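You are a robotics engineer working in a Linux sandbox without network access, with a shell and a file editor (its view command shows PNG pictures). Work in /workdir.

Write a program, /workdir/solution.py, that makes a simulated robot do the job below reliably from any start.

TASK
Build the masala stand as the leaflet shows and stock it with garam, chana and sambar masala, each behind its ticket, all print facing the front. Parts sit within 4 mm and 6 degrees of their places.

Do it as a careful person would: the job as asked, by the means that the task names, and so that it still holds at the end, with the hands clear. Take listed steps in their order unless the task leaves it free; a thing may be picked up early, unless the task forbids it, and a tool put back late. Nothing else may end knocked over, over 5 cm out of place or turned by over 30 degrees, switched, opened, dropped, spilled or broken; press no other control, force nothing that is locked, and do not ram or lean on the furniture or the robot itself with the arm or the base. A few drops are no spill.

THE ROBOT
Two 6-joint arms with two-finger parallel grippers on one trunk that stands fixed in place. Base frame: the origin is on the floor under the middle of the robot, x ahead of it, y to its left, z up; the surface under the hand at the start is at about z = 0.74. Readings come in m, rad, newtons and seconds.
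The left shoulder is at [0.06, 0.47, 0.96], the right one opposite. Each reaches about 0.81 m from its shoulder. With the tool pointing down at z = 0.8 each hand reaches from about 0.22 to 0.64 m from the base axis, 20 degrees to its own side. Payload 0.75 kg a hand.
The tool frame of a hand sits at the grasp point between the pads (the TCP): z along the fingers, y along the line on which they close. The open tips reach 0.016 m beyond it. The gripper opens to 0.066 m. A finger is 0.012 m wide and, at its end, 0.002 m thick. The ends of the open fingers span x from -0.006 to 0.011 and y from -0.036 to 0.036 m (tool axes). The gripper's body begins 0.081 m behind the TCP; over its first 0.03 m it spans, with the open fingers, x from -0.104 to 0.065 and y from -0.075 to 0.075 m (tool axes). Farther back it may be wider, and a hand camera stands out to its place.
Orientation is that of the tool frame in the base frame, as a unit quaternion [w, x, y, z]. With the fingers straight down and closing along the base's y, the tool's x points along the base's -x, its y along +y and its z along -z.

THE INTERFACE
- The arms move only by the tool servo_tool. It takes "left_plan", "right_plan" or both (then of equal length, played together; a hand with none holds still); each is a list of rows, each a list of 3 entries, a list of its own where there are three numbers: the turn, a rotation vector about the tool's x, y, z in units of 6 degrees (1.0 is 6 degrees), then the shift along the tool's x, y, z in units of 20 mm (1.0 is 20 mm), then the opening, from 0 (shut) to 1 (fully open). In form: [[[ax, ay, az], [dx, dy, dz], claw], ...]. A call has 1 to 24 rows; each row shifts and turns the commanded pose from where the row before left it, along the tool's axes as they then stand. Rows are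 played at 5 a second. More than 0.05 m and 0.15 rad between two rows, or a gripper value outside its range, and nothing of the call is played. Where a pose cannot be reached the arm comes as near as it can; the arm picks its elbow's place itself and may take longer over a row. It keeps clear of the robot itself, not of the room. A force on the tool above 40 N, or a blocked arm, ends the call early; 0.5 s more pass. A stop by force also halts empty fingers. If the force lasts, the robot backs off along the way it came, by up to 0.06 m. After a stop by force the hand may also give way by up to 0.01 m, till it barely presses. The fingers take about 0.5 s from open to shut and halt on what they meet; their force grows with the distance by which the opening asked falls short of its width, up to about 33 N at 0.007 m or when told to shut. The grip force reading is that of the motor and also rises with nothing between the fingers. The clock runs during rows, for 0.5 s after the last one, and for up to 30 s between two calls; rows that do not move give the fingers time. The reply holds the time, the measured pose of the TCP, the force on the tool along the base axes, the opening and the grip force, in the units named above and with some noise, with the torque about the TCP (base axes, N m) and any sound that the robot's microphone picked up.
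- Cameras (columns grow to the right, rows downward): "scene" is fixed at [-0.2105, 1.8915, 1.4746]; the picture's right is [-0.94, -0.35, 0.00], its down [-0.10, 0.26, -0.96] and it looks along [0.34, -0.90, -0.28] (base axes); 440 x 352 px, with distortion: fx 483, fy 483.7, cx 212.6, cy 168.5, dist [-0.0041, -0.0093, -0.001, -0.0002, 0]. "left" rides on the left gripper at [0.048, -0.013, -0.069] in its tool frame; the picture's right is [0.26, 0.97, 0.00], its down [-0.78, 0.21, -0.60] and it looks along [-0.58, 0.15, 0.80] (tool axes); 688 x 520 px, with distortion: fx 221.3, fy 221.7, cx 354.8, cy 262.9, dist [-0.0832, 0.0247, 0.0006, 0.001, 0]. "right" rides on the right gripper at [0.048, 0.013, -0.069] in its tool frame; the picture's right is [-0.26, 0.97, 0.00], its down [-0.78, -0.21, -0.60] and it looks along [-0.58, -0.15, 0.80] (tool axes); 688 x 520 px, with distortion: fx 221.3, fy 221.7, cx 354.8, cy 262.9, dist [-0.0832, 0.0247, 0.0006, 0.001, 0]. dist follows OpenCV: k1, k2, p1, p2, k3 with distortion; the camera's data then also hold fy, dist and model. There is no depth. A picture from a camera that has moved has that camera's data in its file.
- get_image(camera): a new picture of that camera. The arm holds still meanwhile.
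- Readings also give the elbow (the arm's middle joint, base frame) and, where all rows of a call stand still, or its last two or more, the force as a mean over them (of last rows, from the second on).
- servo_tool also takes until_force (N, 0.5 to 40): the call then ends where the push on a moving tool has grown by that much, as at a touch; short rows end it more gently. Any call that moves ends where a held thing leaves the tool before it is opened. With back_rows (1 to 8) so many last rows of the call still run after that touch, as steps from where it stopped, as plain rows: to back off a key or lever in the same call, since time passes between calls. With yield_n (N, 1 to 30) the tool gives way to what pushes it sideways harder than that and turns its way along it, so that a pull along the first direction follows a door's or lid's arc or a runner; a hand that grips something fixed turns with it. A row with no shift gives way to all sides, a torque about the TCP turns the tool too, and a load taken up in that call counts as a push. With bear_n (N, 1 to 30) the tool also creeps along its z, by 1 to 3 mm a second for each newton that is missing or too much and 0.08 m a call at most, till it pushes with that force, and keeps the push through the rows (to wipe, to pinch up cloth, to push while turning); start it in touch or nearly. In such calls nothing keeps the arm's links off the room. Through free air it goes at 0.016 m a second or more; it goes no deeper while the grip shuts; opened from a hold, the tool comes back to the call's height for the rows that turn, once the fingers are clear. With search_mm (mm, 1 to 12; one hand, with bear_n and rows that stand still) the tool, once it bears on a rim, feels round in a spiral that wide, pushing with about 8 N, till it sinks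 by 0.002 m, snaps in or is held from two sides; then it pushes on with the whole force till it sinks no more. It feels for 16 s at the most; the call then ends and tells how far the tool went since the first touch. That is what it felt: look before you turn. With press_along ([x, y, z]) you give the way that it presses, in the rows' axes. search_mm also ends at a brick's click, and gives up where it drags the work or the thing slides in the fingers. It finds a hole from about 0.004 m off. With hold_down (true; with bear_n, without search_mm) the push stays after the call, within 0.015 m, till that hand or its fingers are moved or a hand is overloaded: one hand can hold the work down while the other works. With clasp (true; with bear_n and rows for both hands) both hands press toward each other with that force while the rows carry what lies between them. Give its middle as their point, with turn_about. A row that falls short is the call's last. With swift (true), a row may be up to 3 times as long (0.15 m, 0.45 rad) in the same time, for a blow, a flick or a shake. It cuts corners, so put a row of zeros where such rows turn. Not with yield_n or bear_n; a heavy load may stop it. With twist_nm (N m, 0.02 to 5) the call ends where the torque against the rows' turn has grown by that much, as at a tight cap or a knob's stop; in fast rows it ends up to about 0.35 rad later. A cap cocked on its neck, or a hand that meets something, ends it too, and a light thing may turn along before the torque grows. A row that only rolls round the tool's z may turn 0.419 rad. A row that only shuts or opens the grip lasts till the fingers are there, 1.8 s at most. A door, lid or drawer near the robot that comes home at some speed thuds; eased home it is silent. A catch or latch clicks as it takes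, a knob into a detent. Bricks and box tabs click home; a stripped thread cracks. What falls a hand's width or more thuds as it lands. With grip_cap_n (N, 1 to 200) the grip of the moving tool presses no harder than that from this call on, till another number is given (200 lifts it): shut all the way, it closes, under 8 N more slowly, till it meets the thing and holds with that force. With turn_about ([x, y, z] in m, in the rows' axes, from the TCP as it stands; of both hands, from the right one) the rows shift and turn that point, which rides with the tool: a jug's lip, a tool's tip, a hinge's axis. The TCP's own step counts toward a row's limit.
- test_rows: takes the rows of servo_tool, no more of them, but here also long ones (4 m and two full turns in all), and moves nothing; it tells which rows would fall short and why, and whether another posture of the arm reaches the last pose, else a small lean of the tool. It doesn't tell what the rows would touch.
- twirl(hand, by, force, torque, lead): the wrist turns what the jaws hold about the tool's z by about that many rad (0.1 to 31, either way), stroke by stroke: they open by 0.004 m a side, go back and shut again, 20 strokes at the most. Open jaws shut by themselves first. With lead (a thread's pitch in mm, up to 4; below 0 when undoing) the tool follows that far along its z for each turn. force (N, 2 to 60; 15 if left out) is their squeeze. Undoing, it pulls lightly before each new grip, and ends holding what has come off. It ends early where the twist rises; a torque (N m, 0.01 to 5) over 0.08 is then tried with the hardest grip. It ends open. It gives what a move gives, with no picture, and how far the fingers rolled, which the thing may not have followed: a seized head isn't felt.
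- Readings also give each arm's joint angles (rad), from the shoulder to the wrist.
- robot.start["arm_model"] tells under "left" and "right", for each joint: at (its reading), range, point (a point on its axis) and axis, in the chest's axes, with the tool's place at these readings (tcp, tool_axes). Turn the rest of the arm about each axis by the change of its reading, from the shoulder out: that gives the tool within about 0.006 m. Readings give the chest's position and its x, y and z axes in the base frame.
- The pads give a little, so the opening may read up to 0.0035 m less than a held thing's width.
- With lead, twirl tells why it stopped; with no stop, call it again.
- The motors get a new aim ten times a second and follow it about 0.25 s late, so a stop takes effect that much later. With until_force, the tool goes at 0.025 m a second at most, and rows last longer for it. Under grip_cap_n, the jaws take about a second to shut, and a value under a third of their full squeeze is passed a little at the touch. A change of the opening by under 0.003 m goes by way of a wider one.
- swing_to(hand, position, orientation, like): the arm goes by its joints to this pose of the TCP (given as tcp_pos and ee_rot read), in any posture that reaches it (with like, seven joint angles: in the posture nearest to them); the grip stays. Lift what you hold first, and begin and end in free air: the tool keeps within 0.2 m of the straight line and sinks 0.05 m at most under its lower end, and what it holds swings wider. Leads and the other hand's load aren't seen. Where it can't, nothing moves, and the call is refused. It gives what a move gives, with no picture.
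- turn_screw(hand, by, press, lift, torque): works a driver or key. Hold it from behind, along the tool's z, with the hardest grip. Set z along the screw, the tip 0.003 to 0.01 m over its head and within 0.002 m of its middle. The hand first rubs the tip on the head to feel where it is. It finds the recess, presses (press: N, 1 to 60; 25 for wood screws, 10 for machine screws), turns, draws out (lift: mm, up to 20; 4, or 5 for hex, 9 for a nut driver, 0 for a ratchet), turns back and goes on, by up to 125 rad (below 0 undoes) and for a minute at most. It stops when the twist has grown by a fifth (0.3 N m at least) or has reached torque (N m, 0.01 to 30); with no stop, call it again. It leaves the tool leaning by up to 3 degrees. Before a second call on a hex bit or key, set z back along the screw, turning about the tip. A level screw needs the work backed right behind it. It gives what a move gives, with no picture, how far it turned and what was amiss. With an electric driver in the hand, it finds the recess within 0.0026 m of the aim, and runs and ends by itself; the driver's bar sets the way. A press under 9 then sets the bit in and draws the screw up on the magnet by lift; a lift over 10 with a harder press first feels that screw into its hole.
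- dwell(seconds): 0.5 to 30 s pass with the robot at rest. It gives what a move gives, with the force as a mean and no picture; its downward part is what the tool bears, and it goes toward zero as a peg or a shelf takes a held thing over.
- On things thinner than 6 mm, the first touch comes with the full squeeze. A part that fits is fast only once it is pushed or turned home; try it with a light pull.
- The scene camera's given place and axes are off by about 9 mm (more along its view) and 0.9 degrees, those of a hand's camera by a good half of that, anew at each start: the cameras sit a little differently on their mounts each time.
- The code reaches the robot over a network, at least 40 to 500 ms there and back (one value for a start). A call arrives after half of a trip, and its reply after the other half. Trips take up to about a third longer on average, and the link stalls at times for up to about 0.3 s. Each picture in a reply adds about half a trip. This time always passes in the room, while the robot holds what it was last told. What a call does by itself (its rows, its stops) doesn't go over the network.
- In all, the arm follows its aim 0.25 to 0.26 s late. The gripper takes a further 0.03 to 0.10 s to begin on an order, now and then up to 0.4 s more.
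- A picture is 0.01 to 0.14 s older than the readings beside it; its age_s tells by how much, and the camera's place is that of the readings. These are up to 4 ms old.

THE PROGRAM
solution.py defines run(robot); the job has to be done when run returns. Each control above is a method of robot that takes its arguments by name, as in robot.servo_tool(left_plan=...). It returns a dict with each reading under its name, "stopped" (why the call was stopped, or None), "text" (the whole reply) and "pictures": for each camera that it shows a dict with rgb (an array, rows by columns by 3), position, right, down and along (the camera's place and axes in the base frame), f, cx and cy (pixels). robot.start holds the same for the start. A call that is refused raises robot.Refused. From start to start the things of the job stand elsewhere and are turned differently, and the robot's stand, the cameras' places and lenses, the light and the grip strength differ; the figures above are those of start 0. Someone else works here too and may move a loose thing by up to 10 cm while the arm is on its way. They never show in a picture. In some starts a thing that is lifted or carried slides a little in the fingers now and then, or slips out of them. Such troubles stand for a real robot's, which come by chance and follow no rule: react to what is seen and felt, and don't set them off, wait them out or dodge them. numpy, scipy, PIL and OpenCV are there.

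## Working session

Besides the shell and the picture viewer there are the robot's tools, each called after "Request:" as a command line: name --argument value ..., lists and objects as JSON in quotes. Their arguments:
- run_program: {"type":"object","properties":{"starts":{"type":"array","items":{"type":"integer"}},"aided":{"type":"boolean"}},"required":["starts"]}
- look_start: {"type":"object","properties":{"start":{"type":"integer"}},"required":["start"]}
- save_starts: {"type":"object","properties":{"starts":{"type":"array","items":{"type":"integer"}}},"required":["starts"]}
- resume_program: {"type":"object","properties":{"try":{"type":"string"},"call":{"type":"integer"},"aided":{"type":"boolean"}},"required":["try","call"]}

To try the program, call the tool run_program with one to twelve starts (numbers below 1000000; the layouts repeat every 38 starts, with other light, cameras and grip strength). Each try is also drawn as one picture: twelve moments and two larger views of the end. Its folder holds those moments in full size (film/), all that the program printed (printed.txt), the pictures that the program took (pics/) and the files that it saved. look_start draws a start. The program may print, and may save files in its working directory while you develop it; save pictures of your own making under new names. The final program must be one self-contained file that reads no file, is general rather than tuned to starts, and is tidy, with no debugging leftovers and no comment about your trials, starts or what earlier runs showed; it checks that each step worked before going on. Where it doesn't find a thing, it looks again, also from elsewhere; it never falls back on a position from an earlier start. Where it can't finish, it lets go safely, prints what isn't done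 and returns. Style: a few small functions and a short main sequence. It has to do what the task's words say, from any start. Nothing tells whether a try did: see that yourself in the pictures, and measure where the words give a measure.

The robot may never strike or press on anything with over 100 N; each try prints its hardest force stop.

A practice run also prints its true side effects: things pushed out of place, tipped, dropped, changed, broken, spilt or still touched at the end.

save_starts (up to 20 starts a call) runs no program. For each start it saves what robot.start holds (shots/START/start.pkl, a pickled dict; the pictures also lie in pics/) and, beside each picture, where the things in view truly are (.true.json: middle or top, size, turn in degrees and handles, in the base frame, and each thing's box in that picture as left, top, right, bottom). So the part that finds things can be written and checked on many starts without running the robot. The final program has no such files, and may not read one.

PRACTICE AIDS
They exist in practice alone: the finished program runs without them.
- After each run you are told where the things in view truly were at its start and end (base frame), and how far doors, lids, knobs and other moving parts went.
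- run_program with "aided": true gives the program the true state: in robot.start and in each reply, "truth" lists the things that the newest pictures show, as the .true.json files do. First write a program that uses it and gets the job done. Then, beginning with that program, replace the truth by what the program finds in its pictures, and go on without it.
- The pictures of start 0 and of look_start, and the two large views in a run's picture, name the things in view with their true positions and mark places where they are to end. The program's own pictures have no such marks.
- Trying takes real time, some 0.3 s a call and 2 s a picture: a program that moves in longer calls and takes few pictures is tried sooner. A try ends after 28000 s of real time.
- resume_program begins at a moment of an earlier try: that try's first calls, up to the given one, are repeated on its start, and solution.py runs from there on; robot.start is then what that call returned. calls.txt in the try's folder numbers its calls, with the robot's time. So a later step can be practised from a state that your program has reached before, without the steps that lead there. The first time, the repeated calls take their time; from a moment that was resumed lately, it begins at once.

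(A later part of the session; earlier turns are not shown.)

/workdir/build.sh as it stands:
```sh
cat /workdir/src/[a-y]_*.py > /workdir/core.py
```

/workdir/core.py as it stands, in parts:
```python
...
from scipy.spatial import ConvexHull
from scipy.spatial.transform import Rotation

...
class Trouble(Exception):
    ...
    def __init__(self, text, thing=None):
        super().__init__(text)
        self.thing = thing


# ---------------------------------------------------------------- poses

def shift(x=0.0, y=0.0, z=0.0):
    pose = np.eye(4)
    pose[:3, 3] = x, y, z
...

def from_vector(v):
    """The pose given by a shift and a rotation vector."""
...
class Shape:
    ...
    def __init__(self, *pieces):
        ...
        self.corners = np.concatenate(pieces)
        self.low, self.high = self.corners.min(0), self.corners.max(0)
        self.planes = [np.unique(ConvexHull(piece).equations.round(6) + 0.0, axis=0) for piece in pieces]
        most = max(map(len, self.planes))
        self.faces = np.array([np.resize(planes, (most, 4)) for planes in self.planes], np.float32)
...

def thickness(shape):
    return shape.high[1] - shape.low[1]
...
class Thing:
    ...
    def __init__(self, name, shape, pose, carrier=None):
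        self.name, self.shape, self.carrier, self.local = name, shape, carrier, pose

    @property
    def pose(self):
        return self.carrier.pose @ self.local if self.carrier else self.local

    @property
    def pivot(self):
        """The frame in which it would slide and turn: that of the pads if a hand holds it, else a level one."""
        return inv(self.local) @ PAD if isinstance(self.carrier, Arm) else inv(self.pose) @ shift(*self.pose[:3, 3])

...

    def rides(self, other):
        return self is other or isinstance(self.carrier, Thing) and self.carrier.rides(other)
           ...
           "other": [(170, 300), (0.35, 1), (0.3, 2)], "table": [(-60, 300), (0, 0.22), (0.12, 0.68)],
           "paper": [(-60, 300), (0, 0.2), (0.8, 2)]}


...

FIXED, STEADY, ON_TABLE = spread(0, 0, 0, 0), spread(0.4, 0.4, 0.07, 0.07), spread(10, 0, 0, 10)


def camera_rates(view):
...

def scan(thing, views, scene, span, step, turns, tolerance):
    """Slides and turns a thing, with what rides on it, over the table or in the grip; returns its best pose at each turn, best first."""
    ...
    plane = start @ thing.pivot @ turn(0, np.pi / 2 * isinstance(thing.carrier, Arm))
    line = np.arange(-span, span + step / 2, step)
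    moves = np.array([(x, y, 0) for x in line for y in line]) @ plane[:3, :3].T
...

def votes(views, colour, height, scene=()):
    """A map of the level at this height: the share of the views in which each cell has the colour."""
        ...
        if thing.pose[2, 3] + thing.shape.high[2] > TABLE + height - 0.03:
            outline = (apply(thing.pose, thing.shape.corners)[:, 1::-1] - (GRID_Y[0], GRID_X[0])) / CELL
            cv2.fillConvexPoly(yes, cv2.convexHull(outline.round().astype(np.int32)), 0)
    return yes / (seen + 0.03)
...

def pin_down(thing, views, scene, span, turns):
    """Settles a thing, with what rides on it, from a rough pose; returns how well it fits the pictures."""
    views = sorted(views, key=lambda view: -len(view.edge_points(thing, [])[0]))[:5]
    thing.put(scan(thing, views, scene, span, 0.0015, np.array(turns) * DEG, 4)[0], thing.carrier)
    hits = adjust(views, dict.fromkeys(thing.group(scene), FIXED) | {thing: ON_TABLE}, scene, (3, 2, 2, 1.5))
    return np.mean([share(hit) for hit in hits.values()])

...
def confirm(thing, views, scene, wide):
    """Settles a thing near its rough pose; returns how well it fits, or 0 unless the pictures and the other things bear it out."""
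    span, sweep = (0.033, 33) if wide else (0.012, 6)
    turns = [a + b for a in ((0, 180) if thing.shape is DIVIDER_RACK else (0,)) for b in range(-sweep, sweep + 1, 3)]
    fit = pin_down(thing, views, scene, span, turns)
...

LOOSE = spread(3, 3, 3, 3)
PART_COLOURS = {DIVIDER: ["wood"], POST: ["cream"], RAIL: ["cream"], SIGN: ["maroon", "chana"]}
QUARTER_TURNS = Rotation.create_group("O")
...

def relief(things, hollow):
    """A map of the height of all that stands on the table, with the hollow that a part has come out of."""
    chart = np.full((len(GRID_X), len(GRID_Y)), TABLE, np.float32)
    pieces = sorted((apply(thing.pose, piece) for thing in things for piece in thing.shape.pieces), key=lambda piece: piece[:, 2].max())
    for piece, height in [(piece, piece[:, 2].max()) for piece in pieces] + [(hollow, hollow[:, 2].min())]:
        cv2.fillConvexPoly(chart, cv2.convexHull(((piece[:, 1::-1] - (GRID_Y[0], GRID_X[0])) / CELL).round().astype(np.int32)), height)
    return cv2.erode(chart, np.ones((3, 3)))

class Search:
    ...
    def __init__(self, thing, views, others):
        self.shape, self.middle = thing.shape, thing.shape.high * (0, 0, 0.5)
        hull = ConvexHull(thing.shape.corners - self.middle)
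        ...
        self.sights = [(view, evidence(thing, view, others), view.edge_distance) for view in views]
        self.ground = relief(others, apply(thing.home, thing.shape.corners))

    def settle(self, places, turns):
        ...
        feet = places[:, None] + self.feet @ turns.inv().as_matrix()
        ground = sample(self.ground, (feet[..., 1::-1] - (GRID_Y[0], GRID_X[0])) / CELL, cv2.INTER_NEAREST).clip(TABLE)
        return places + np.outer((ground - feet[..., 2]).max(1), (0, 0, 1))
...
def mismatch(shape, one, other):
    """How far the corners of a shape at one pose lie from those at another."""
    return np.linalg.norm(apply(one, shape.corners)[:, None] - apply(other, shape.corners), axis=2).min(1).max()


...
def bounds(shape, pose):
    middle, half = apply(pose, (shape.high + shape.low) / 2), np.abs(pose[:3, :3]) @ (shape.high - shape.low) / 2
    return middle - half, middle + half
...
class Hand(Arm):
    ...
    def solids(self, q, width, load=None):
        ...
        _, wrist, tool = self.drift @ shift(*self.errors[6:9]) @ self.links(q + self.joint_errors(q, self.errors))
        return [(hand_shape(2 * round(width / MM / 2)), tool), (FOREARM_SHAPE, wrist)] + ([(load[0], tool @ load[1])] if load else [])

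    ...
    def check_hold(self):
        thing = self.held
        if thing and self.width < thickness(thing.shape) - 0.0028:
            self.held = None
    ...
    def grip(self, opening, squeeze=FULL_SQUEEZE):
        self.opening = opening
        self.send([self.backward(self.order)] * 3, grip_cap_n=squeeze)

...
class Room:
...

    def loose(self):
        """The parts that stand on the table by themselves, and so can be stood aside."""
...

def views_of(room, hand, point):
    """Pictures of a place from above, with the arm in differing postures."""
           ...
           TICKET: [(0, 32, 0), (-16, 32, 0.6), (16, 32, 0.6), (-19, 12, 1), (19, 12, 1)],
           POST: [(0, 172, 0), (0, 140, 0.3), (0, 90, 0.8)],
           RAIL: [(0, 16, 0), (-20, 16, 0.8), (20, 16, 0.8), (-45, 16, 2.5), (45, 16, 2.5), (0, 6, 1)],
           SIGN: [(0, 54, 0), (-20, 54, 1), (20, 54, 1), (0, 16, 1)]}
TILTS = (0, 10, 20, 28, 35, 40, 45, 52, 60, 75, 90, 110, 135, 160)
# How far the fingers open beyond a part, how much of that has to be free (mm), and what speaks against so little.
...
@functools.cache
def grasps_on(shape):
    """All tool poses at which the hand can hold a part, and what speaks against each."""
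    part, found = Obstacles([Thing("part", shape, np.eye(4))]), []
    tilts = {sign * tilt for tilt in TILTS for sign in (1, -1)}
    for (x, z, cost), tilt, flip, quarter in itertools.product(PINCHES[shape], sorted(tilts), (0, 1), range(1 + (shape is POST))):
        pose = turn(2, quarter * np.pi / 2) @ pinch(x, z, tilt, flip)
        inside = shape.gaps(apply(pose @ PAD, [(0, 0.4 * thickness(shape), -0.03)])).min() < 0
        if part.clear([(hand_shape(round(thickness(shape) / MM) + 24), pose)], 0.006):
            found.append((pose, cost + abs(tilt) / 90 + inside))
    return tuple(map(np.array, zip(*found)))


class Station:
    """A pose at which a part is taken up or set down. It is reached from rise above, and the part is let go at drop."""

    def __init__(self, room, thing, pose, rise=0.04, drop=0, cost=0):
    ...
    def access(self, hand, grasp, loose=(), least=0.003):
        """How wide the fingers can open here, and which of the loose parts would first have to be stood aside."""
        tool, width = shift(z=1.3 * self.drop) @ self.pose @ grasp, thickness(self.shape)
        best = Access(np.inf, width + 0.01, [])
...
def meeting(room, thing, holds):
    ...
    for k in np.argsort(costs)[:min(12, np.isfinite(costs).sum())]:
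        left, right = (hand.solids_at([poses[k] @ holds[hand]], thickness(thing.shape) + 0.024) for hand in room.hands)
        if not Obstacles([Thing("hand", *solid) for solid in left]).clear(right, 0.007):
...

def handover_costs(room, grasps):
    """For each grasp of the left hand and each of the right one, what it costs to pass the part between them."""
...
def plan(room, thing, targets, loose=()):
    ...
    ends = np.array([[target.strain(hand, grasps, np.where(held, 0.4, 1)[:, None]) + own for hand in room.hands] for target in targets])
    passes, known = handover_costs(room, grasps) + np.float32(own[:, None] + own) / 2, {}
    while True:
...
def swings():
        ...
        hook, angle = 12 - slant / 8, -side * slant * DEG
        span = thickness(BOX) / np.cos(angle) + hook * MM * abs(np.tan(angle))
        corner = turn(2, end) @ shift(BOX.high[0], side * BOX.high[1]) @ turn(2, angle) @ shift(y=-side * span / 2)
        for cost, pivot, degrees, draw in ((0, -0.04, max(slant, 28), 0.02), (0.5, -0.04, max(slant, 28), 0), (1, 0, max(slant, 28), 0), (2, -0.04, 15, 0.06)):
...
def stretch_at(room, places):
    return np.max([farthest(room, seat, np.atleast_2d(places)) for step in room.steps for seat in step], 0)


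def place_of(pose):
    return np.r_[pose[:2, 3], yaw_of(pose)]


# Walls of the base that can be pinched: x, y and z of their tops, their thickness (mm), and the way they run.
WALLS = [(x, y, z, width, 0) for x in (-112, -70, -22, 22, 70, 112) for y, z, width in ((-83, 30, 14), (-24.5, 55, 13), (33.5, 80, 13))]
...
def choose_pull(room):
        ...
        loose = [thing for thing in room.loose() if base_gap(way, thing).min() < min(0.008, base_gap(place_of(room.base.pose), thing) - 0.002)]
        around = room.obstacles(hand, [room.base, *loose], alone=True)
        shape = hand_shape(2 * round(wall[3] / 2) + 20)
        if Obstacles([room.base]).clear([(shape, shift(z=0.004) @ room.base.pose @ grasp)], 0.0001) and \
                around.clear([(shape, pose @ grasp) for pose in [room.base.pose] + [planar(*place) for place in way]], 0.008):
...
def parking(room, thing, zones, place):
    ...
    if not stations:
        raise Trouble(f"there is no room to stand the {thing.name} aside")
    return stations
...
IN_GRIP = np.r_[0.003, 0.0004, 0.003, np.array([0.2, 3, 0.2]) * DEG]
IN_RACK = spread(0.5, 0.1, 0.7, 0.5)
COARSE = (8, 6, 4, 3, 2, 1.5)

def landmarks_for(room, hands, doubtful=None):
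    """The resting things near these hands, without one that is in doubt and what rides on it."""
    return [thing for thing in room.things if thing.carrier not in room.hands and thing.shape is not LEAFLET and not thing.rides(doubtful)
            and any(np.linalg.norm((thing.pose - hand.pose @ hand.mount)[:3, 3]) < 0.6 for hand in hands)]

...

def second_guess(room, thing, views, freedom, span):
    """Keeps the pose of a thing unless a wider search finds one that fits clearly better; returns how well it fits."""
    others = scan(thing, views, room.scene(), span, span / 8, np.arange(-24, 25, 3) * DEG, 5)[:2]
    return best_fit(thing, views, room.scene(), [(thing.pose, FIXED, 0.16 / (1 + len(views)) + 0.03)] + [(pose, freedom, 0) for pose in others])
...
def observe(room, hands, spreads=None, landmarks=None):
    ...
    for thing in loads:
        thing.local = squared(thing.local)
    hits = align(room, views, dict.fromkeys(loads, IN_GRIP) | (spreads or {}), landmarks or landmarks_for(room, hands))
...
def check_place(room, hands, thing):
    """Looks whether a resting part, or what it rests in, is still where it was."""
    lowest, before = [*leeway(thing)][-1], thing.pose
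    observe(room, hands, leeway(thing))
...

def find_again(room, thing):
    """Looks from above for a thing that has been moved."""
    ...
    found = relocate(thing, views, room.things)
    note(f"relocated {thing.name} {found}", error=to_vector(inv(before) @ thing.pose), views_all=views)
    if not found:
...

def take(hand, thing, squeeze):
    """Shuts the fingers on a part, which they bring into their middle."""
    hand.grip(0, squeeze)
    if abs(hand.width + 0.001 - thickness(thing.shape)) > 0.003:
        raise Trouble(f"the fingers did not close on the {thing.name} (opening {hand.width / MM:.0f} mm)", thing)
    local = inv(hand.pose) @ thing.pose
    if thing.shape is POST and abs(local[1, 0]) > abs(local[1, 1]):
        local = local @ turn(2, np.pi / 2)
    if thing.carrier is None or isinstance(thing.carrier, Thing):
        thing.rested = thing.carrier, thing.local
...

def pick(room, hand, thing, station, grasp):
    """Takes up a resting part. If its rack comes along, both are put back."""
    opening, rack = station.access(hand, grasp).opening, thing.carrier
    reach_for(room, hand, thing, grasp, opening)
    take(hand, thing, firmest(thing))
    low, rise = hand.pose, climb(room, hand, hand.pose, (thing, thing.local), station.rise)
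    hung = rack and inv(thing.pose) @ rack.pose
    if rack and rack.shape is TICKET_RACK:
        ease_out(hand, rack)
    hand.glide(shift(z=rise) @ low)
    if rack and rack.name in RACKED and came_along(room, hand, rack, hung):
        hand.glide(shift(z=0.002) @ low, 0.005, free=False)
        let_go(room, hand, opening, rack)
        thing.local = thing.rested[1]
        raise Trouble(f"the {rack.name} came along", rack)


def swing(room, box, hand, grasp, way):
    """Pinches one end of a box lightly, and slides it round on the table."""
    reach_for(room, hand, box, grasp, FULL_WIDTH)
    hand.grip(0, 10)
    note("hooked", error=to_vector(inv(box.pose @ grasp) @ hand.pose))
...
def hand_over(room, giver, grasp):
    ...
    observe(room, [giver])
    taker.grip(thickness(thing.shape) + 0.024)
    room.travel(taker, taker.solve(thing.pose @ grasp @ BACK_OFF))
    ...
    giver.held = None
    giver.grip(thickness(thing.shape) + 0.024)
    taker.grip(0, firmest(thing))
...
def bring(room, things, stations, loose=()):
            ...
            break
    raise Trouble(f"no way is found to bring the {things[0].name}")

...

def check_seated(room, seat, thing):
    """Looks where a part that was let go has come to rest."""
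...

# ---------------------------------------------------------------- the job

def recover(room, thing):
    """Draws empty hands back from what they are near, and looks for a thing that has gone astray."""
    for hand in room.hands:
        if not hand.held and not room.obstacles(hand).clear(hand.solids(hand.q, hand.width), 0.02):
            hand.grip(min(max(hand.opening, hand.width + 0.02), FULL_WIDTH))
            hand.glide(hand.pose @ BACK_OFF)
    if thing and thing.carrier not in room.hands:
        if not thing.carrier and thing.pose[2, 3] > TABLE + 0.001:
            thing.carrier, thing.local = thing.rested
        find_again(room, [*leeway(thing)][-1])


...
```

```bash
cd /workdir; cp -r src src_031; cat > /tmp/ed.py <<'E'
import re
def sub(f,a,b,n=1):
    p='/workdir/src/'+f;s=open(p).read()
    assert s.count(a)>=1,(f,a)
    assert n==0 or s.count(a)==n,(f,a,s.count(a))
    open(p,'w').write(s.replace(a,b))
def redo(f,name,new):
    """replaces a top-level def/class"""
    p='/workdir/src/'+f;s=open(p).read()
    m=re.search(r'^(def|class) '+name+r'\b.*?(?=^\S|\Z)',s,re.S|re.M);assert m,name
    m=re.compile(r'^(def|class) '+name+r'\b[^\n]*\n(?:(?:[ \t][^\n]*)?\n)*',re.M).search(s)
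    open(p,'w').write(s[:m.start()]+(new.strip('\n')+'\n\n\n' if new else '')+s[m.end():])
E
cp /tmp/ed.py ed.py; cat > /tmp/e1.py <<'E'
import sys;sys.path.insert(0,'/workdir')
from ed import *
sub('a_geometry.py','''        self.thing = thing

''','''        self.thing = thing


class Stuck(Exception):
    """A step could not be done, and starting it over as things stand would not help."""

''')
redo('b_shapes.py','thickness','''
def span(shape, grasp):
    """How wide a part is between the pads."""
    return (shape.high - shape.low)[np.abs(grasp[:3, 1]).argmax()]
''')
sub('b_shapes.py','''        self.low, self.high = self.corners.min(0), self.corners.max(0)
''','''        self.low, self.high = self.corners.min(0), self.corners.max(0)
        self.middle = (self.low + self.high) / 2
''')
sub('b_shapes.py','''name, shape, carrier, pose

''','''name, shape, carrier, pose
        self.homes = []

''')
sub('b_shapes.py','''    def rides(self, other):''','''    @property
    def grasp(self):
        """While it is held: the tool's pose on it."""
        return inv(self.local)

    def rides(self, other):''')
sub('b_shapes.py','inv(self.local) @ PAD if','self.grasp @ PAD if')
sub('d_view.py',''',
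           "paper": [(-60, 300), (0, 0.2), (0.8, 2)]}''','}')
sub('e_fit.py','def scan(thing, views, scene, span, step','def scan(thing, views, scene, reach, step')
sub('e_fit.py','np.arange(-span, span + step','np.arange(-reach, reach + step')
sub('f_find.py','scene, span, turns)','scene, reach, turns)',2)
sub('f_find.py','scene, span, 0.0015','scene, reach, 0.0015')
sub('f_find.py','span, sweep =','reach, sway =')
sub('f_find.py','range(-sweep, sweep + 1, 3)','range(-sway, sway + 1, 3)')
sub('f_find.py','''np.mean([share(hit) for hit in hits.values()])''','''np.mean([share(hit) for member, hit in hits.items() if member is thing or len(hit) > 25])''')
sub('g_hand.py','apply(pose, (shape.high + shape.low) / 2)','apply(pose, shape.middle)')
sub('g_hand.py','thickness(thing.shape) - 0.0028','span(thing.shape, thing.grasp) - 0.0028')
sub('g_hand.py','''        self.opening = opening
''','''        self.opening = min(opening, FULL_WIDTH)
''')
sub('g_hand.py','''(hand_shape(2 * round(width / MM / 2)), tool)''','''(hand_shape(2 * round(min(width, FULL_WIDTH) / MM / 2)), tool)''')
# views_of
redo('h_room.py','views_of','''
def views_of(room, hand, point, stray=0):
    """Pictures of a place from above, with the arm in differing postures."""
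    views, around = [], room.obstacles(hand, alone=True)
    heading = np.arctan2(*(point - hand.shoulder)[1::-1]) / DEG + np.random.uniform(-stray, stray)
    for bearing, steep, roll in ((0, 10, 0), (30, 20, 60), (-30, 20, -60), (0, 45, -30), (-15, 30, 80)):
        options = itertools.product(range(steep, 66, 5), np.arange(0.26, 0.62, 0.03))
        for slope, distance in sorted(options, key=lambda option: option[1] + option[0] * 0.004):
            tool = shift(*point) @ outlook(heading + bearing * hand.side, slope, distance, roll * hand.side) @ shift(*-hand.mount[:3, 3])
            q = hand.solve(tool)
            if tool[2, 3] > 1.0 and hand.within_limits(q) and around.clear(hand.solids(q, hand.width), 0.04):
                room.travel(hand, q)
                views.append(hand.look())
                break
    return views
''')
# plan
sub('i_plan.py','''POST: [(0, 172, 0), (0, 140, 0.3), (0, 90, 0.8)],''','''POST: [(0, 172, 0), (0, 140, 0.3), (0, 90, 0.8), (-3, 110, 1.5), (3, 110, 1.5)],''')
sub('i_plan.py','''TILTS = (''','''# Where a part that lies on a broad face may be pinched by its edges (x and z in mm), and whether across its height.
EDGE_PINCHES = {TICKET: [(0, 14, 0), (-16, 21, 1), (16, 21, 1)], RAIL: [(-45, 10, 1), (45, 10, 1), (-20, 10, 1), (20, 10, 1)]}
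TILTS = (''')
redo('i_plan.py','grasps_on','''
def grasps_on(shape):
    """All tool poses at which the hand can hold a part, and what speaks against each."""
    part, found = Obstacles([Thing("part", shape, np.eye(4))]), []
    tilts = {sign * tilt for tilt in TILTS for sign in (1, -1)}
    for (x, z, cost), tilt, flip, quarter in itertools.product(PINCHES[shape], sorted(tilts), (0, 1), range(1 + (shape is POST))):
        pose = turn(2, quarter * np.pi / 2) @ pinch(x, z, tilt, flip)
        inside = shape.gaps(apply(pose @ PAD, [(0, 0.8 * shape.high[1], -0.03)])).min() < 0
        if part.clear([(hand_shape(round(span(shape, pose) / MM) + 24), pose)], 0.006):
            found.append((pose, cost + abs(tilt) / 90 + inside))
    for (x, z, across), side, flip, tilt in itertools.product(EDGE_PINCHES.get(shape, []), (1, -1), (0, 2), (0, -18, 18, -32, 32)):
        tips = shift(x * MM, side * (0.0045 - shape.high[1]), z * MM) @ turn(0, side * np.pi / 2) @ turn(2, (1 + across + flip) * np.pi / 2)
        found.append((tips @ turn(1, tilt * DEG) @ shift(-0.003, 0, -0.016 - 0.005 * abs(np.tan(tilt * DEG))), 4 + abs(tilt) / 20))
    return tuple(map(np.array, zip(*found)))
''')
sub('i_plan.py','thickness(self.shape)','span(self.shape, grasp)')
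sub('i_plan.py','thickness(thing.shape) + 0.024) for hand','span(thing.shape, holds[hand]) + 0.024) for hand')
redo('i_plan.py','handover_costs','''
def handover_costs(room, shape, grasps):
    """For each grasp of the left hand and each of the right one, what it costs to pass the part between them."""
    if grasps.tobytes() not in room.passes:
        poses = MEETINGS[:, None] @ np.array([shift(*-pad) for pad in (grasps @ PAD)[:, :3, 3]]) @ grasps
        left, right = (np.float32(hand.strain(poses, 1.5) + LEAN_COST[:, None] / 2) for hand in room.hands)
        costs = np.array([(row[:, None] + right).min(0) for row in left.T]) + HANDOVER_COST
        pads = [[apply(grasp, finger) for grasp in grasps for finger in [both_fingers(PAD[:3, 3], span(shape, grasp))[k]]] for k in (0, 1)]
        tips = np.min([cdist(one, other) for one in pads for other in pads], 0)
        backs = cdist(*[(grasps @ shift(z=-0.09))[:, :3, 3]] * 2)
        room.passes[grasps.tobytes()] = np.float32(np.where((tips > 0.025) & (backs > 0.125), costs + 0.2 / (backs + 0.01), np.inf))
    return room.passes[grasps.tobytes()]
''')
sub('i_plan.py','''pads = [[apply(grasp, finger) for grasp in grasps for finger in [both_fingers(PAD[:3, 3], span(shape, grasp))[k]]] for k in (0, 1)]''',
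 '''pads = np.swapaxes([apply(grasp, both_fingers(PAD[:3, 3], span(shape, grasp))) for grasp in grasps], 0, 1)''')
sub('a_geometry.py','from scipy.spatial.transform','from scipy.spatial.distance import cdist\nfrom scipy.spatial.transform')
sub('i_plan.py','handover_costs(room, grasps) +','handover_costs(room, thing.shape, grasps) +')
sub('i_plan.py','''        span = thickness(BOX) / np.cos''','''        width = 2 * BOX.high[1] / np.cos''')
sub('i_plan.py','-side * span / 2','-side * width / 2')
sub('j_stand.py','''for step in room.steps for seat in step], 0)''','''for step in room.steps for seat in step if not seat.part], 0)''')
sub('j_stand.py','''        around = room.obstacles(hand, [room.base, *loose], alone=True)
''','''        stand = room.base.group(room.things)
        around = room.obstacles(hand, stand + loose, alone=True)
''')
sub('j_stand.py','Obstacles([room.base]).clear','Obstacles(stand).clear')
sub('j_stand.py','raise Trouble(f"there is no room','raise Stuck(f"there is no room')
# trace
sub('f_trace.py','def relief(things, hollow):','def relief(things, hollows):')
sub('f_trace.py','with the hollow that a part has come out of.','with hollows where these other things would be.')
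sub('f_trace.py','''    pieces = sorted((apply(thing.pose, piece) for thing in things for piece in thing.shape.pieces), key=lambda piece: piece[:, 2].max())
    for piece, height in [(piece, piece[:, 2].max()) for piece in pieces] + [(hollow, hollow[:, 2].min())]:
        cv2.fillConvexPoly(chart, cv2.convexHull(((piece[:, 1::-1] - (GRID_Y[0], GRID_X[0])) / CELL).round().astype(np.int32)), height)
''','''    pieces = sorted((apply(thing.pose, piece) for thing in things for piece in thing.shape.pieces), key=lambda piece: piece[:, 2].max())
    for piece, level in [(piece, max) for piece in pieces] + [(apply(thing.pose, thing.shape.corners), min) for thing in hollows]:
        cv2.fillConvexPoly(chart, cv2.convexHull(on_chart(piece).round().astype(np.int32)), level(piece[:, 2]))
''')
sub('f_trace.py','(feet[..., 1::-1] - (GRID_Y[0], GRID_X[0])) / CELL','on_chart(feet)')
sub('f_trace.py','apply(thing.home, thing.shape.corners)','thing.homes')
sub('f_trace.py','thing.shape.high * (0, 0, 0.5)','thing.shape.middle')
sub('f_find.py','''def votes(''','''def on_chart(points):
    """Where points lie on a map of the table, as column and row."""
    return (points[..., 1::-1] - (GRID_Y[0], GRID_X[0])) / CELL


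def votes(''')
sub('f_find.py','''            outline = (apply(thing.pose, thing.shape.corners)[:, 1::-1] - (GRID_Y[0], GRID_X[0])) / CELL
''','''            outline = on_chart(apply(thing.pose, thing.shape.corners))
''')
sub('f_trace.py','''    return np.linalg.norm(apply(one, shape.corners)[:, None] - apply(other, shape.corners), axis=2).min(1).max()
''','''    return cdist(apply(one, shape.corners), apply(other, shape.corners)).min(1).max()


def orient(thing, views, scene, last):
    """Of the ways round in which a part fills the same space, takes the one that its print and its last pose speak for."""
    middle, trials = shift(*thing.shape.middle), []
    for pose in thing.pose @ middle @ np.array([np.eye(4)] + [turn(k, np.pi) for k in range(3) if thing.shape is not DIVIDER]) @ inv(middle):
        thing.local = pose
        printed = np.clip(facing(thing, views, scene), -1, 1) if thing.shape in PRINTS else 0
        trials.append((pose, FIXED, (pose[:3, :3] * last[:3, :3]).sum() / 4 + printed / 2))
    return best_fit(thing, views, scene, trials)


def trace(thing, views, scene):
    """Finds a part that has fallen, however it lies, and what it rests on."""
    last, others = thing.pose, [other for other in scene if other is not thing]
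    found = Search(thing, views, others).likeliest([last] + [home.pose for home in thing.homes])
    thing.put(last, None)
    best_fit(thing, views, scene, [(pose, LOOSE, merit) for merit, pose in found])
    homes = [home.pose for home in thing.homes if mismatch(thing.shape, home.pose, thing.pose) < 0.006]
    best_fit(thing, views, scene, [(thing.pose, FIXED, 0)] + [(pose, IN_RACK, 0.12) for pose in homes])
    if orient(thing, views, scene, last) < 0.45:
        thing.local = last
        return False
    touched = sorted(Obstacles(others).near([(thing.shape, thing.pose)], 0.005), key=lambda contact: contact[1])
    if touched and bounds(thing.shape, thing.pose)[0][2] > TABLE + 0.003:
        thing.put(thing.pose, touched[0][0].lowest)
    elif thing.pose[2, 2] > 0.995:
        thing.local = planar(*place_of(thing.pose))
    return True
''')
sub('b_shapes.py','''    def rides(self, other):''','''    @property
    def lowest(self):
        return self.carrier.lowest if isinstance(self.carrier, Thing) else self

    def rides(self, other):''')
sub('f_trace.py','LOOSE = spread(3, 3, 3, 3)\n','')
sub('k_act.py','IN_RACK = spread(0.5, 0.1, 0.7, 0.5)\n','')
sub('e_fit.py','spread(10, 0, 0, 10)\n','spread(10, 0, 0, 10)\nIN_RACK, LOOSE = spread(0.5, 0.1, 0.7, 0.5), spread(3, 3, 3, 3)\n')
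redo('j_stand.py','place_of','')
sub('a_geometry.py','''def from_vector(''','''def place_of(pose):
    return np.r_[pose[:2, 3], yaw_of(pose)]


def from_vector(''')
# act
sub('k_act.py','freedom, span):','freedom, reach):')
sub('k_act.py','span, span / 8','reach, reach / 8')
redo('k_act.py','squared','''
def squared(shape, local):
    """The pose of a part in the hand, once the pads have brought it into their middle."""
    axis = np.abs(local[1, :3]).argmax()
    normal = local[:3, axis] * np.sign(local[1, axis])
    local = PAD @ from_vector(np.r_[0, 0, 0, Rotation.align_vectors([(0, 1, 0)], [normal])[0].as_rotvec()]) @ inv(PAD) @ local
    return shift(y=-apply(local, shape.middle)[1]) @ local
''')
sub('k_act.py','squared(thing.local)','squared(thing.shape, thing.local)')
sub('k_act.py','lowest, before = [*leeway(thing)][-1], thing.pose','lowest, before = thing.lowest, thing.pose')
redo('k_act.py','find_again','''
def look_over(room, thing, doubtful):
    """Pictures of a thing's place from above; things near it that have been nudged are fitted anew."""
    views = [view for hand in room.hands if not hand.held for view in views_of(room, hand, apply(thing.pose, thing.shape.middle).clip(None, TABLE + 0.08), 10)]
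    for other, hits in align(room, views, {}, [other for other in room.resting() if not other.rides(doubtful)]).items():
        if not other.carrier and len(hits) > 100 and share(hits) < 0.65 and np.linalg.norm((other.pose - thing.pose)[:2, 3]) < 0.3:
            second_guess(room, other, views, ON_TABLE, 0.024)
    return views


def find_again(room, thing):
    """Looks for a thing that has been moved or has fallen."""
    views, before = look_over(room, thing, thing), thing.pose
    stood = not thing.carrier and np.allclose(thing.pose[2, 2:], (1, TABLE), atol=0.001)
    found = stood and thing.name in KINDS and relocate(thing, views, room.things) or thing.shape in PINCHES and trace(thing, views, room.resting())
    note(f"relocated {thing.name} {found} on {thing.carrier and thing.carrier.name} tilt {np.arccos(thing.pose[2, 2].clip(-1, 1)) / DEG:.0f}", error=to_vector(inv(before) @ thing.pose), views_all=views)
    if not found:
        raise Trouble(f"the {thing.name} is not to be seen", thing)
    if stood and thing.shape in PRINTS and thing.pose[2, 2] > 0.9:
        read_print(room, thing, views)
''')
sub('k_act.py','''apply(thing.pose, thing.shape.middle).clip(None, TABLE + 0.08), 10)]''','''place, 10)]''')
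sub('k_act.py','''    views = [view for hand in room.hands if not hand.held for view in views_of(room, hand, place, 10)]''','''    place = np.r_[apply(thing.pose, thing.shape.middle)[:2], TABLE + 0.03]
    views = [view for hand in room.hands if not hand.held for view in views_of(room, hand, place, 10)]''')
sub('h_room.py','''    def loose(self):''','''    def resting(self):
        """The things that no hand holds, and whose shape is known well enough to go by."""
        return [thing for thing in self.things if thing.carrier not in self.hands and thing.shape is not LEAFLET]

    def loose(self):''')
sub('k_act.py','''    return [thing for thing in room.things if thing.carrier not in room.hands and thing.shape is not LEAFLET and not thing.rides(doubtful)
''','''    return [thing for thing in room.resting() if not thing.rides(doubtful)
''')
redo('k_act.py','take','''
def take(hand, thing, squeeze):
    """Shuts the fingers on a part, which they bring into their middle."""
    hand.grip(0, squeeze)
    local = inv(hand.pose) @ thing.pose
    if abs(hand.width + 0.001 - span(thing.shape, inv(local))) > 0.003:
        raise Trouble(f"the fingers did not close on the {thing.name} (opening {hand.width / MM:.0f} mm)", thing)
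    thing.carrier, thing.local, hand.held = hand, squared(thing.shape, local), thing
''')
redo('k_act.py','pick','''
def pick(room, hand, thing, station, grasp):
    """Takes up a resting part. If its rack comes along, both are put back."""
    opening, rack = station.access(hand, grasp).opening, thing.carrier
    reach_for(room, hand, thing, grasp, opening)
    if abs(grasp[1, 2]) > 0.5 and thing.shape is TICKET:
        hand.glide(shift(z=-0.008) @ thing.pose @ grasp, 0.003, free=False)
    thing.homes.append(copy.copy(thing))
    take(hand, thing, firmest(thing))
    low, rise = hand.pose, climb(room, hand, hand.pose, (thing, thing.local), station.rise)
    hung = rack and inv(thing.pose) @ rack.pose
    racked = rack and rack.name in RACKED and hung[2, 2] > 0.9
    if racked and thing.shape is TICKET:
        ease_out(hand, rack)
    hand.glide(shift(z=rise) @ low)
    if racked and came_along(room, hand, rack, hung):
        hand.glide(shift(z=0.002) @ low, 0.005, free=False)
        let_go(room, hand, opening, rack)
        thing.local = thing.homes[-1].local
        raise Trouble(f"the {rack.name} came along", rack)
''')
sub('k_act.py','''    taker.grip(thickness(thing.shape) + 0.024)''','''    taker.grip(span(thing.shape, grasp) + 0.024)''')
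sub('k_act.py','''    giver.grip(thickness(thing.shape) + 0.024)''','''    giver.grip(giver.width + 0.025)''')
sub('k_act.py','raise Trouble(f"no way is found','raise Stuck(f"no way is found')
for f in('k_act.py','l_seat.py','i_plan.py','h_room.py'):
    p='/workdir/src/'+f;s=open(p).read();s=re.sub(r'inv\((thing|hand\.held)\.local\)',r'\1.grasp',s);open(p,'w').write(s)
redo('l_seat.py','check_seated','''
def sits(room, seat, thing):
    middle = shift(*thing.shape.middle)
    error = to_vector(inv(seat.goal(room.base, thing.pose) @ middle) @ thing.pose @ middle)
    note("sits", error=error)
    return np.linalg.norm(error[:3]) < 0.0038 and np.linalg.norm(error[3:]) < 5.5 * DEG


def check_seated(room, seat, thing):
    """Looks where a part that was let go has come to rest."""
    observe(room, room.hands, landmarks=[other for other in room.base.group(room.things) if other is not thing])
    goal = seat.goal(room.base, thing.pose)
    trials = [(goal, spread(1.5, 0, 0, 1), 0.1), (goal, LOOSE, 0), (thing.pose, LOOSE, 0)]
    fit = best_fit(thing, [hand.view for hand in room.hands], room.scene(), trials)
    note(f"left {fit:.2f}", error=to_vector(inv(goal) @ thing.pose))
    if fit < 0.4 or not sits(room, seat, thing):
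        raise Trouble(f"the {thing.name} does not sit in its place", thing)
''')
redo('l_seat.py','fill','''
def insert(room, seat, things):
    """Brings one of the parts to the seat and sets it in."""
    hand, station = bring(room, things, lambda thing: seat.stations(room, thing), room.loose())
    thing, opening = hand.held, station.access(hand, hand.held.grasp, least=0.001).opening
    carry(room, hand, station)
    thing.homes.append(Thing(thing.name, thing.shape, inv(room.base.pose) @ station.pose, room.base))
    send_witness(room, hand, station.pose)
    check_place(room, room.hands, room.base)
    note("above", error=to_vector(inv(seat.goal(room.base, thing.pose)) @ thing.pose))
    lower(room, hand, seat)
    let_go(room, hand, opening, room.base)
    check_seated(room, seat, thing)
    return thing


def fill(room, seat):
    """Sees to it that a part sits in the seat. One that already lies on the stand goes first."""
    taken = [other.part for step in room.steps for other in step]
    spare = [thing for thing in room.named(seat.name) if thing not in taken]
    astray = [thing for thing in spare if thing.carrier is room.base]
    seat.part = next((thing for thing in astray if sits(room, seat, thing)), None) or insert(room, seat, astray or spare)


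def inspect(room):
    """Looks the whole stand over, and counts as empty each seat whose part is no longer in it."""
    views = look_over(room, room.base, None)
    hits = align(room, views, {}, room.base.group(room.things))
    note("inspect " + " ".join(f"{thing.name[:3]}:{share(hit):.2f}/{len(hit)}" for thing, hit in hits.items()), views_all=views)
    for seat in itertools.chain(*room.steps):
        if share(hits[seat.part]) < 0.4 and len(hits[seat.part]) > 60:
            if trace(seat.part, views, room.resting()) and not sits(room, seat, seat.part):
                seat.part = None
''')
open('/workdir/src/m_job.py','w').write('''# ---------------------------------------------------------------- the job

def recover(room, thing):
    """Draws empty hands back from what they are near, and looks for a thing that has gone astray."""
    for hand in room.hands:
        if not hand.held and not room.obstacles(hand).clear(hand.solids(hand.q, hand.width), 0.02):
            if hand.opening == 0 and hand.width > 0.002:
                hand.grip(hand.width + 0.015)
            hand.glide(hand.pose @ BACK_OFF)
    if thing and thing.carrier not in room.hands:
        find_again(room, thing)


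def persist(room, step, *arguments):
    """Does a step, and starts it over after a fresh look when something goes wrong."""
    trouble = None
    for _ in range(5):
        try:
            if trouble:
                recover(room, trouble.thing)
            return step(room, *arguments)
        except Trouble as newest:
            note("TROUBLE " + str(newest))
            trouble = newest
    raise Stuck(trouble)


def attempt(room, step, *arguments):
    """Does a step if it can be done; otherwise frees the hands and returns why not."""
    try:
        persist(room, step, *arguments)
    except Stuck as reason:
        note("TROUBLE STUCK " + str(reason))
        free_hands(room)
        return reason


def free_hands(room):
    """Stands aside what the hands still hold, or at least lays it down."""
    for hand in room.hands:
        try:
            if hand.held:
                persist(room, park, hand.held)
        except Stuck:
            if hand.held:
                persist(room, lay_down, hand)


def lay_down(room, hand):
    """Lowers the held part onto whatever is below it."""
    if thing := hand.held:
        hand.glide(shift(z=TABLE - bounds(thing.shape, thing.pose)[0][2]) @ hand.pose, free=False, until_force=10)
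        let_go(room, hand, hand.width + 0.015, None)
        raise Trouble(f"the {thing.name} was laid down", thing)


def place_base(room):
    """Draws the base to where the arms reach all its seats, clearing its way first."""
    for _ in range(6):
        choice = stretch_at(room, place_of(room.base.pose)) > EASY_REACH + 0.015 and choose_pull(room)
        note(f"stretch {stretch_at(room, place_of(room.base.pose))[0]:.3f}")
        if not choice:
            return
        hand, wall, grasp, way, loose = choice
        note(f"pull {hand.name} {wall} to {way[-1].round(3).tolist()} {stretch_at(room, way[-1])[0]:.3f} {[thing.name for thing in loose]}")
        for thing in loose:
            persist(room, park, thing, [(BASE, planar(*place)) for place in way[::-3]], (), way[-1])
        pull(room, hand, wall, grasp, way)


def prepare(room):
    """Brings the base within reach, and stands nearer those boxes that could not be fetched past the stocked stand."""
    attempt(room, place_base)
    for box in [thing for thing in room.loose() if thing.shape is BOX]:
        later, goals = foresee(room, box, place_of(room.base.pose))
        if not plan(later, box, goals).chain and not plan_swing(later, box).hand:
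            note("gather")
            attempt(room, park, box, (), room.loose())


def do_step(room, step):
    """Fills the seats of one step, the farthest first; returns why some are still empty."""
    reasons = []
    for seat in sorted(step, key=lambda seat: -farthest(room, seat, place_of(room.base.pose)[None])[0]):
        if not seat.part:
            note("seat", seat=seat)
            reasons.append(attempt(room, fill, seat))
    return any(reasons) and max(reasons, key=bool)


def build(room):
    """Does the leaflet's steps in order. A step that fails is tried once more after making room for it."""
    for step in room.steps:
        if do_step(room, step):
            prepare(room)
            if reason := do_step(room, step):
                raise reason


def withdraw(room):
    try:
        free_hands(room)
        for hand in room.hands:
            persist(room, Room.rest, hand)
    except (Stuck, room.hands[0].robot.Refused) as reason:
        print(f"The hands are not clear: {reason}.")


def run(robot):
    room = Room(robot)
    note("start", room=room)
    try:
        persist(room, survey)
        prepare(room)
        build(room)
        persist(room, inspect)
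        build(room)
    except (Stuck, robot.Refused) as reason:
        missing = [seat.name for step in room.steps for seat in step if not seat.part]
        print(f"Stopped because {reason}. Not in place: {', '.join(missing)}.")
    withdraw(room)


''')
E
python /tmp/e1.py && sh build.sh && grep -n "thickness\|rested\|inv(.*\.local)" core.py | head; python -m pyflakes core.py 2>&1 | head
cat > t42.py <<'E'
from t41 import *
import time
sel=sys.argv[1:];m=0
for i,(log,k0,k1) in enumerate(cases()):
    if sel[0] in('even','odd') and i%2!=(sel[0]=='odd'): continue
    if sel[0] not in('even','odd') and f'{log.run[9:]}:{k0}' not in sel: continue
    room,thing,views,t=setup(log,k0,k1);t0=time.time()
    c,l=thing.rested
    for o in room.things: o.homes=[]
    thing.homes=[Thing('h',thing.shape,l,c)];last=thing.pose
    core.views_of=lambda room,h,*a:[v for v in views if v.arm is h]
    out=[];core.NOTE=lambda w,**k:out.append(w)
    try: find_again(room,thing)
    except Trouble as e: out.append(str(e))
    c=apply(thing.pose,thing.shape.middle)
    best=plan(room,thing,[Station(room,thing,planar(.35,0,a,1.0)) for a in (0,1.6,3.1,4.7)] if thing.shape is not TICKET else [Station(room,thing,planar(.3,0,-1.57,.95))],room.loose())
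    print(f'{log.run[9:]}:{k0}',t and t['tilt'],*out,t and f'err {np.linalg.norm(c-t["centre"])*1e3:.0f}',f'turned {np.linalg.norm(to_vector(inv(last)@thing.pose)[3:])/DEG:.0f}',f'plan {best.cost:.1f}',''.join(h.name[0] for h,g in best.chain),[b.name for b in best.blockers],f'{time.time()-t0:.0f}s',flush=True)
E
export OMP_NUM_THREADS=1; (timeout 570 python t42.py even > o1.txt 2>&1 &  timeout 570 python t42.py odd > o2.txt 2>&1; wait); cat o1.txt o2.txt | cut -c1-120 | sed 's/relocated //' | sort -k3,3 | head -60
```

```text
216:        return inv(self.local)
1551:# Walls of the base that can be pinched: x, y and z of their tops, their thickness (mm), and the way they run.
python3.13: No module named pyflakes
                                                                                                                        
                                       ~~~~~~^^^^^^^^^^^^^^^^^^^^^^^^^
                                       ~~~~~~^^^^^^^^^^^^^^^^^^^^^^^^^
                               ^^^^^^^^^^^^
                               ^^^^^^^^^^^^
                          ~~~~~~~^^^^^^^^^^^^^^^^^^^^^^^^^^^^^^^^
                     ~~~~~~~~~^^^^^^^^^^^^^^^^^^^^^^^^^^^^^^^^^^^^^^^^^^^^^^^^^^^^^^^^^^^^^^^^^^^^^^^^
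                     ~~~~~~~~~^^^^^^^^^^^^^^^^^^^^^^^^^^^^^^^^^^^^^^^^^^^^^^^^^^^^^^^^^^^^^^^^^^^^^^^^
    middle, half = apply(pose, shape.middle), np.abs(pose[:3, :3]) @ (shape.high - shape.low) / 2
    middle, half = apply(pose, shape.middle), np.abs(pose[:3, :3]) @ (shape.high - shape.low) / 2
    self.low, self.high = np.swapaxes([bounds(thing.shape, thing.pose) for thing in things], 0, 1)
    self.low, self.high = np.swapaxes([bounds(thing.shape, thing.pose) for thing in things], 0, 1)
    self.obstacles = Obstacles(room.fixtures + [other for other in room.things if other is not thing])
    self.obstacles = Obstacles(room.fixtures + [other for other in room.things if other is not thing])
    best=plan(room,thing,[Station(room,thing,planar(.35,0,a,1.0)) for a in (0,1.6,3.1,4.7)] if thing.shape is not TICKET
    best=plan(room,thing,[Station(room,thing,planar(.35,0,a,1.0)) for a in (0,1.6,3.1,4.7)] if thing.shape is not TICKET
  File "/workdir/core.py", line 1360, in __init__
  File "/workdir/core.py", line 1360, in __init__
  File "/workdir/core.py", line 906, in bounds
  File "/workdir/core.py", line 906, in bounds
  File "/workdir/core.py", line 920, in __init__
  File "/workdir/core.py", line 920, in __init__
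  File "/workdir/t42.py", line 16, in <module>
  File "/workdir/t42.py", line 16, in <module>
AttributeError: 'Shape' object has no attribute 'middle'
AttributeError: 'Shape' object has no attribute 'middle'
Traceback (most recent call last):
Traceback (most recent call last):
```

```bash
cd /workdir; python - <<'E'
from ed import *
sub('b_shapes.py','''        self.middle = (self.low + self.high) / 2
''','')
sub('b_shapes.py','''    @functools.cached_property
    def edges''','''    @property
    def middle(self):
        return (self.low + self.high) / 2

    @functools.cached_property
    def edges''')
s=open('devrun.py').read()
s=s.replace("""    for h in room.hands: h.robot=robot
    return room
def heard""","""    for h in room.hands: h.robot=robot
    for t in room.things: t.__dict__.setdefault('homes',[])
    for st in room.steps:
        for seat in st: seat.__dict__.setdefault('aside',0)
    return room
def heard""")
open('devrun.py','w').write(s)
E
sh build.sh; export OMP_NUM_THREADS=1; (timeout 570 python t42.py even > o1.txt 2>&1 &  timeout 570 python t42.py odd > o2.txt 2>&1; wait); cat o1.txt o2.txt | cut -c1-120 | sed 's/relocated //' | sort -k3,3 | head -60
```

```text
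106:409 90 chana ticket True on None tilt 90 err 1 turned 91 plan 10.7 rl [] 12s
106:449 0 chana True on None tilt 0 err 1 turned 0 plan 1.3 l [] 10s
114:120 None chana True on None tilt 0 None turned 0 plan 1.1 l [] 9s
114:81 0 chana ticket True on ticket rack tilt 6 err 2 turned 7 plan 0.5 r [] 10s
118:121 None chana True on None tilt 0 None turned 0 plan 0.9 l [] 8s
118:80 0 chana ticket True on ticket rack tilt 1 err 1 turned 1 plan 0.5 r [] 11s
119:82 90 chana ticket True on ticket rack tilt 91 err 1 turned 90 plan 9.3 rl [] 13s
124:120 None chana True on None tilt 0 None turned 1 plan 0.9 l [] 10s
124:80 77 chana ticket True on ticket rack tilt 72 err 0 turned 71 plan 9.2 rl [] 14s
125:118 0 chana True on None tilt 0 err 0 turned 1 plan 1.2 l [] 10s
125:81 0 chana ticket True on ticket rack tilt 1 err 1 turned 1 plan 0.6 r [] 12s
128:83 0 chana ticket True on ticket rack tilt 6 err 2 turned 6 plan 0.6 r [] 12s
77:80 0 chana ticket True on ticket rack tilt 1 err 1 turned 2 plan 0.5 r [] 13s
106:487 3 divider True on divider rack tilt 2 err 1 turned 2 plan 1.7 r [] 9s
114:159 0 divider True on divider rack tilt 0 err 0 turned 1 plan 2.2 r [] 7s
118:154 3 divider True on divider rack tilt 2 err 1 turned 3 plan 1.3 r [] 11s
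119:164 0 divider True on divider rack tilt 0 err 1 turned 1 plan 1.8 r [] 11s
124:152 0 divider True on divider rack tilt 0 err 0 turned 1 plan 1.9 r [] 11s
125:155 5 divider True on divider rack tilt 5 err 1 turned 4 plan 3.1 r [] 10s
128:151 0 divider True on divider rack tilt 0 err 1 turned 0 plan 1.7 r [] 12s
77:150 0 divider True on divider rack tilt 1 err 0 turned 1 plan 1.7 r [] 11s
89:177 10 divider True on divider rack tilt 10 err 1 turned 10 plan 1.4 r [] 12s
119:122 None garam True on None tilt 0 None turned 0 plan 1.5 r [] 10s
106:520 0 post True on post rack tilt 0 err 3 turned 83 plan 1.2 r [] 9s
114:189 0 post True on post rack tilt 0 err 1 turned 90 plan 1.2 r [] 8s
118:193 0 post True on post rack tilt 0 err 1 turned 90 plan 1.3 r [] 11s
119:205 4 post True on post rack tilt 4 err 1 turned 3 plan 1.7 r [] 9s
124:193 4 post True on post rack tilt 3 err 1 turned 3 plan 1.2 r [] 10s
125:190 0 post True on post rack tilt 0 err 1 turned 2 plan 1.3 r [] 10s
128:191 0 post True on post rack tilt 0 err 1 turned 90 plan 1.4 r [] 8s
77:188 0 post True on post rack tilt 0 err 1 turned 0 plan 1.2 r [] 13s
119:236 0 rail True on None tilt 0 err 1 turned 1 plan 6.0 l [] 14s
128:224 0 rail True on None tilt 0 err 1 turned 0 plan 1.0 l [] 12s
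77:226 0 rail True on None tilt 0 err 0 turned 1 plan 1.1 l [] 11s
106:594 0 sambar ticket True on ticket rack tilt 3 err 2 turned 6 plan 1.1 r [] 11s
114:264 0 sambar ticket True on ticket rack tilt 3 err 1 turned 6 plan 0.9 r [] 10s
118:273 0 sambar ticket True on ticket rack tilt 3 err 1 turned 6 plan 0.7 r [] 10s
119:275 3 sambar ticket True on None tilt 0 err 7 turned 4 plan 0.7 r [] 13s
124:262 0 sambar ticket True on ticket rack tilt 0 err 1 turned 1 plan 0.8 r [] 12s
125:264 2 sambar ticket True on ticket rack tilt 9 err 3 turned 12 plan 1.1 r [] 11s
128:120 None sambar True on None tilt 0 None turned 1 plan 1.0 l [] 8s
128:262 90 sambar ticket True on ticket rack tilt 89 err 2 turned 86 plan inf  [] 12s
77:117 90 sambar False on None tilt 0 the sambar is not to be seen err 182 turned 0 plan 0.9 l [] 11s
77:265 90 sambar ticket True on ticket rack tilt 89 err 0 turned 92 plan 9.3 rl [] 11s
106:552 0 sign True on None tilt 0 err 0 turned 2 plan 1.0 r [] 11s
114:223 0 sign True on None tilt 0 err 0 turned 1 plan 1.1 r [] 11s
118:233 0 sign True on None tilt 0 err 0 turned 2 plan 1.0 l [] 10s
124:224 0 sign True on None tilt 0 err 0 turned 2 plan 1.0 l [] 9s
125:222 0 sign True on None tilt 0 err 1 turned 2 plan 1.3 r [] 11s
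74:77 62 sign True on None tilt 70 err 5 turned 70 plan inf  [] 10s
```

```bash
cd /workdir; sed -i 's/home.pose, thing.pose) < 0.006\]/home.pose, thing.pose) < 0.012]/; s/(pose, IN_RACK, 0.12) for pose in homes/(pose, IN_RACK, 0.15) for pose in homes/' src/f_trace.py; sh build.sh; cat > t43.py <<'E'
from t41 import *
import time
sel=sys.argv[1:];m=0
for i,(log,k0,k1) in enumerate(cases()):
    if f'{log.run[9:]}:{k0}' not in sel: continue
    room,thing,views,t=setup(log,k0,k1);t0=time.time()
    c,l=thing.rested
    for o in room.things: o.homes=[]
    thing.homes=[Thing('h',thing.shape,l,c)];last=thing.pose
    core.views_of=lambda room,h,*a:[v for v in views if v.arm is h]
    out=[];core.NOTE=lambda w,**k:out.append(w)
    try: find_again(room,thing)
    except Trouble as e: out.append(str(e))
    print(log.run,k0,out,(apply(thing.pose,thing.shape.middle)-t['centre'])*1e3,t['foot_top_z'])
    vs=sorted(views,key=lambda v:np.linalg.norm(v.camera[:3,3]-t['centre'])+(not v.visible(t['centre'][None]+(0,0,.02),[])[0]))[:4]
    for v in vs:
        u=v.project(t['centre']).astype(int).clip(110,400)
        im=dv.overlay(v,room.things+[thing],2,False,6)
        cv2.imwrite(f'/tmp/p{m:02d}.png',im[2*u[1]-160:2*u[1]+160,2*u[0]-200:2*u[0]+200,::-1]);m+=1
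E
export OMP_NUM_THREADS=1; rm -f /tmp/p*.png; python t43.py 119:275 128:262 77:117 125:264 2>&1 | cut -c1-230; python mont.py 4 1 /tmp/p*.png
```

```text
031_start119 275 ['relocated sambar ticket True on None tilt 0'] [ 3.1  0.8 -6. ] [0.746, 0.788]
031_start125 264 ['relocated sambar ticket True on None tilt 6'] [ 1.4  1.1 -2.9] [0.746, 0.788]
031_start128 262 ['relocated sambar ticket True on ticket rack tilt 88'] [-0.3  1.2 -1.2] [0.76, 0.764]
031_start77 117 ['relocated sambar True on None tilt 0'] [ 202.2 -105.5   36. ] [0.74, 0.778]
```

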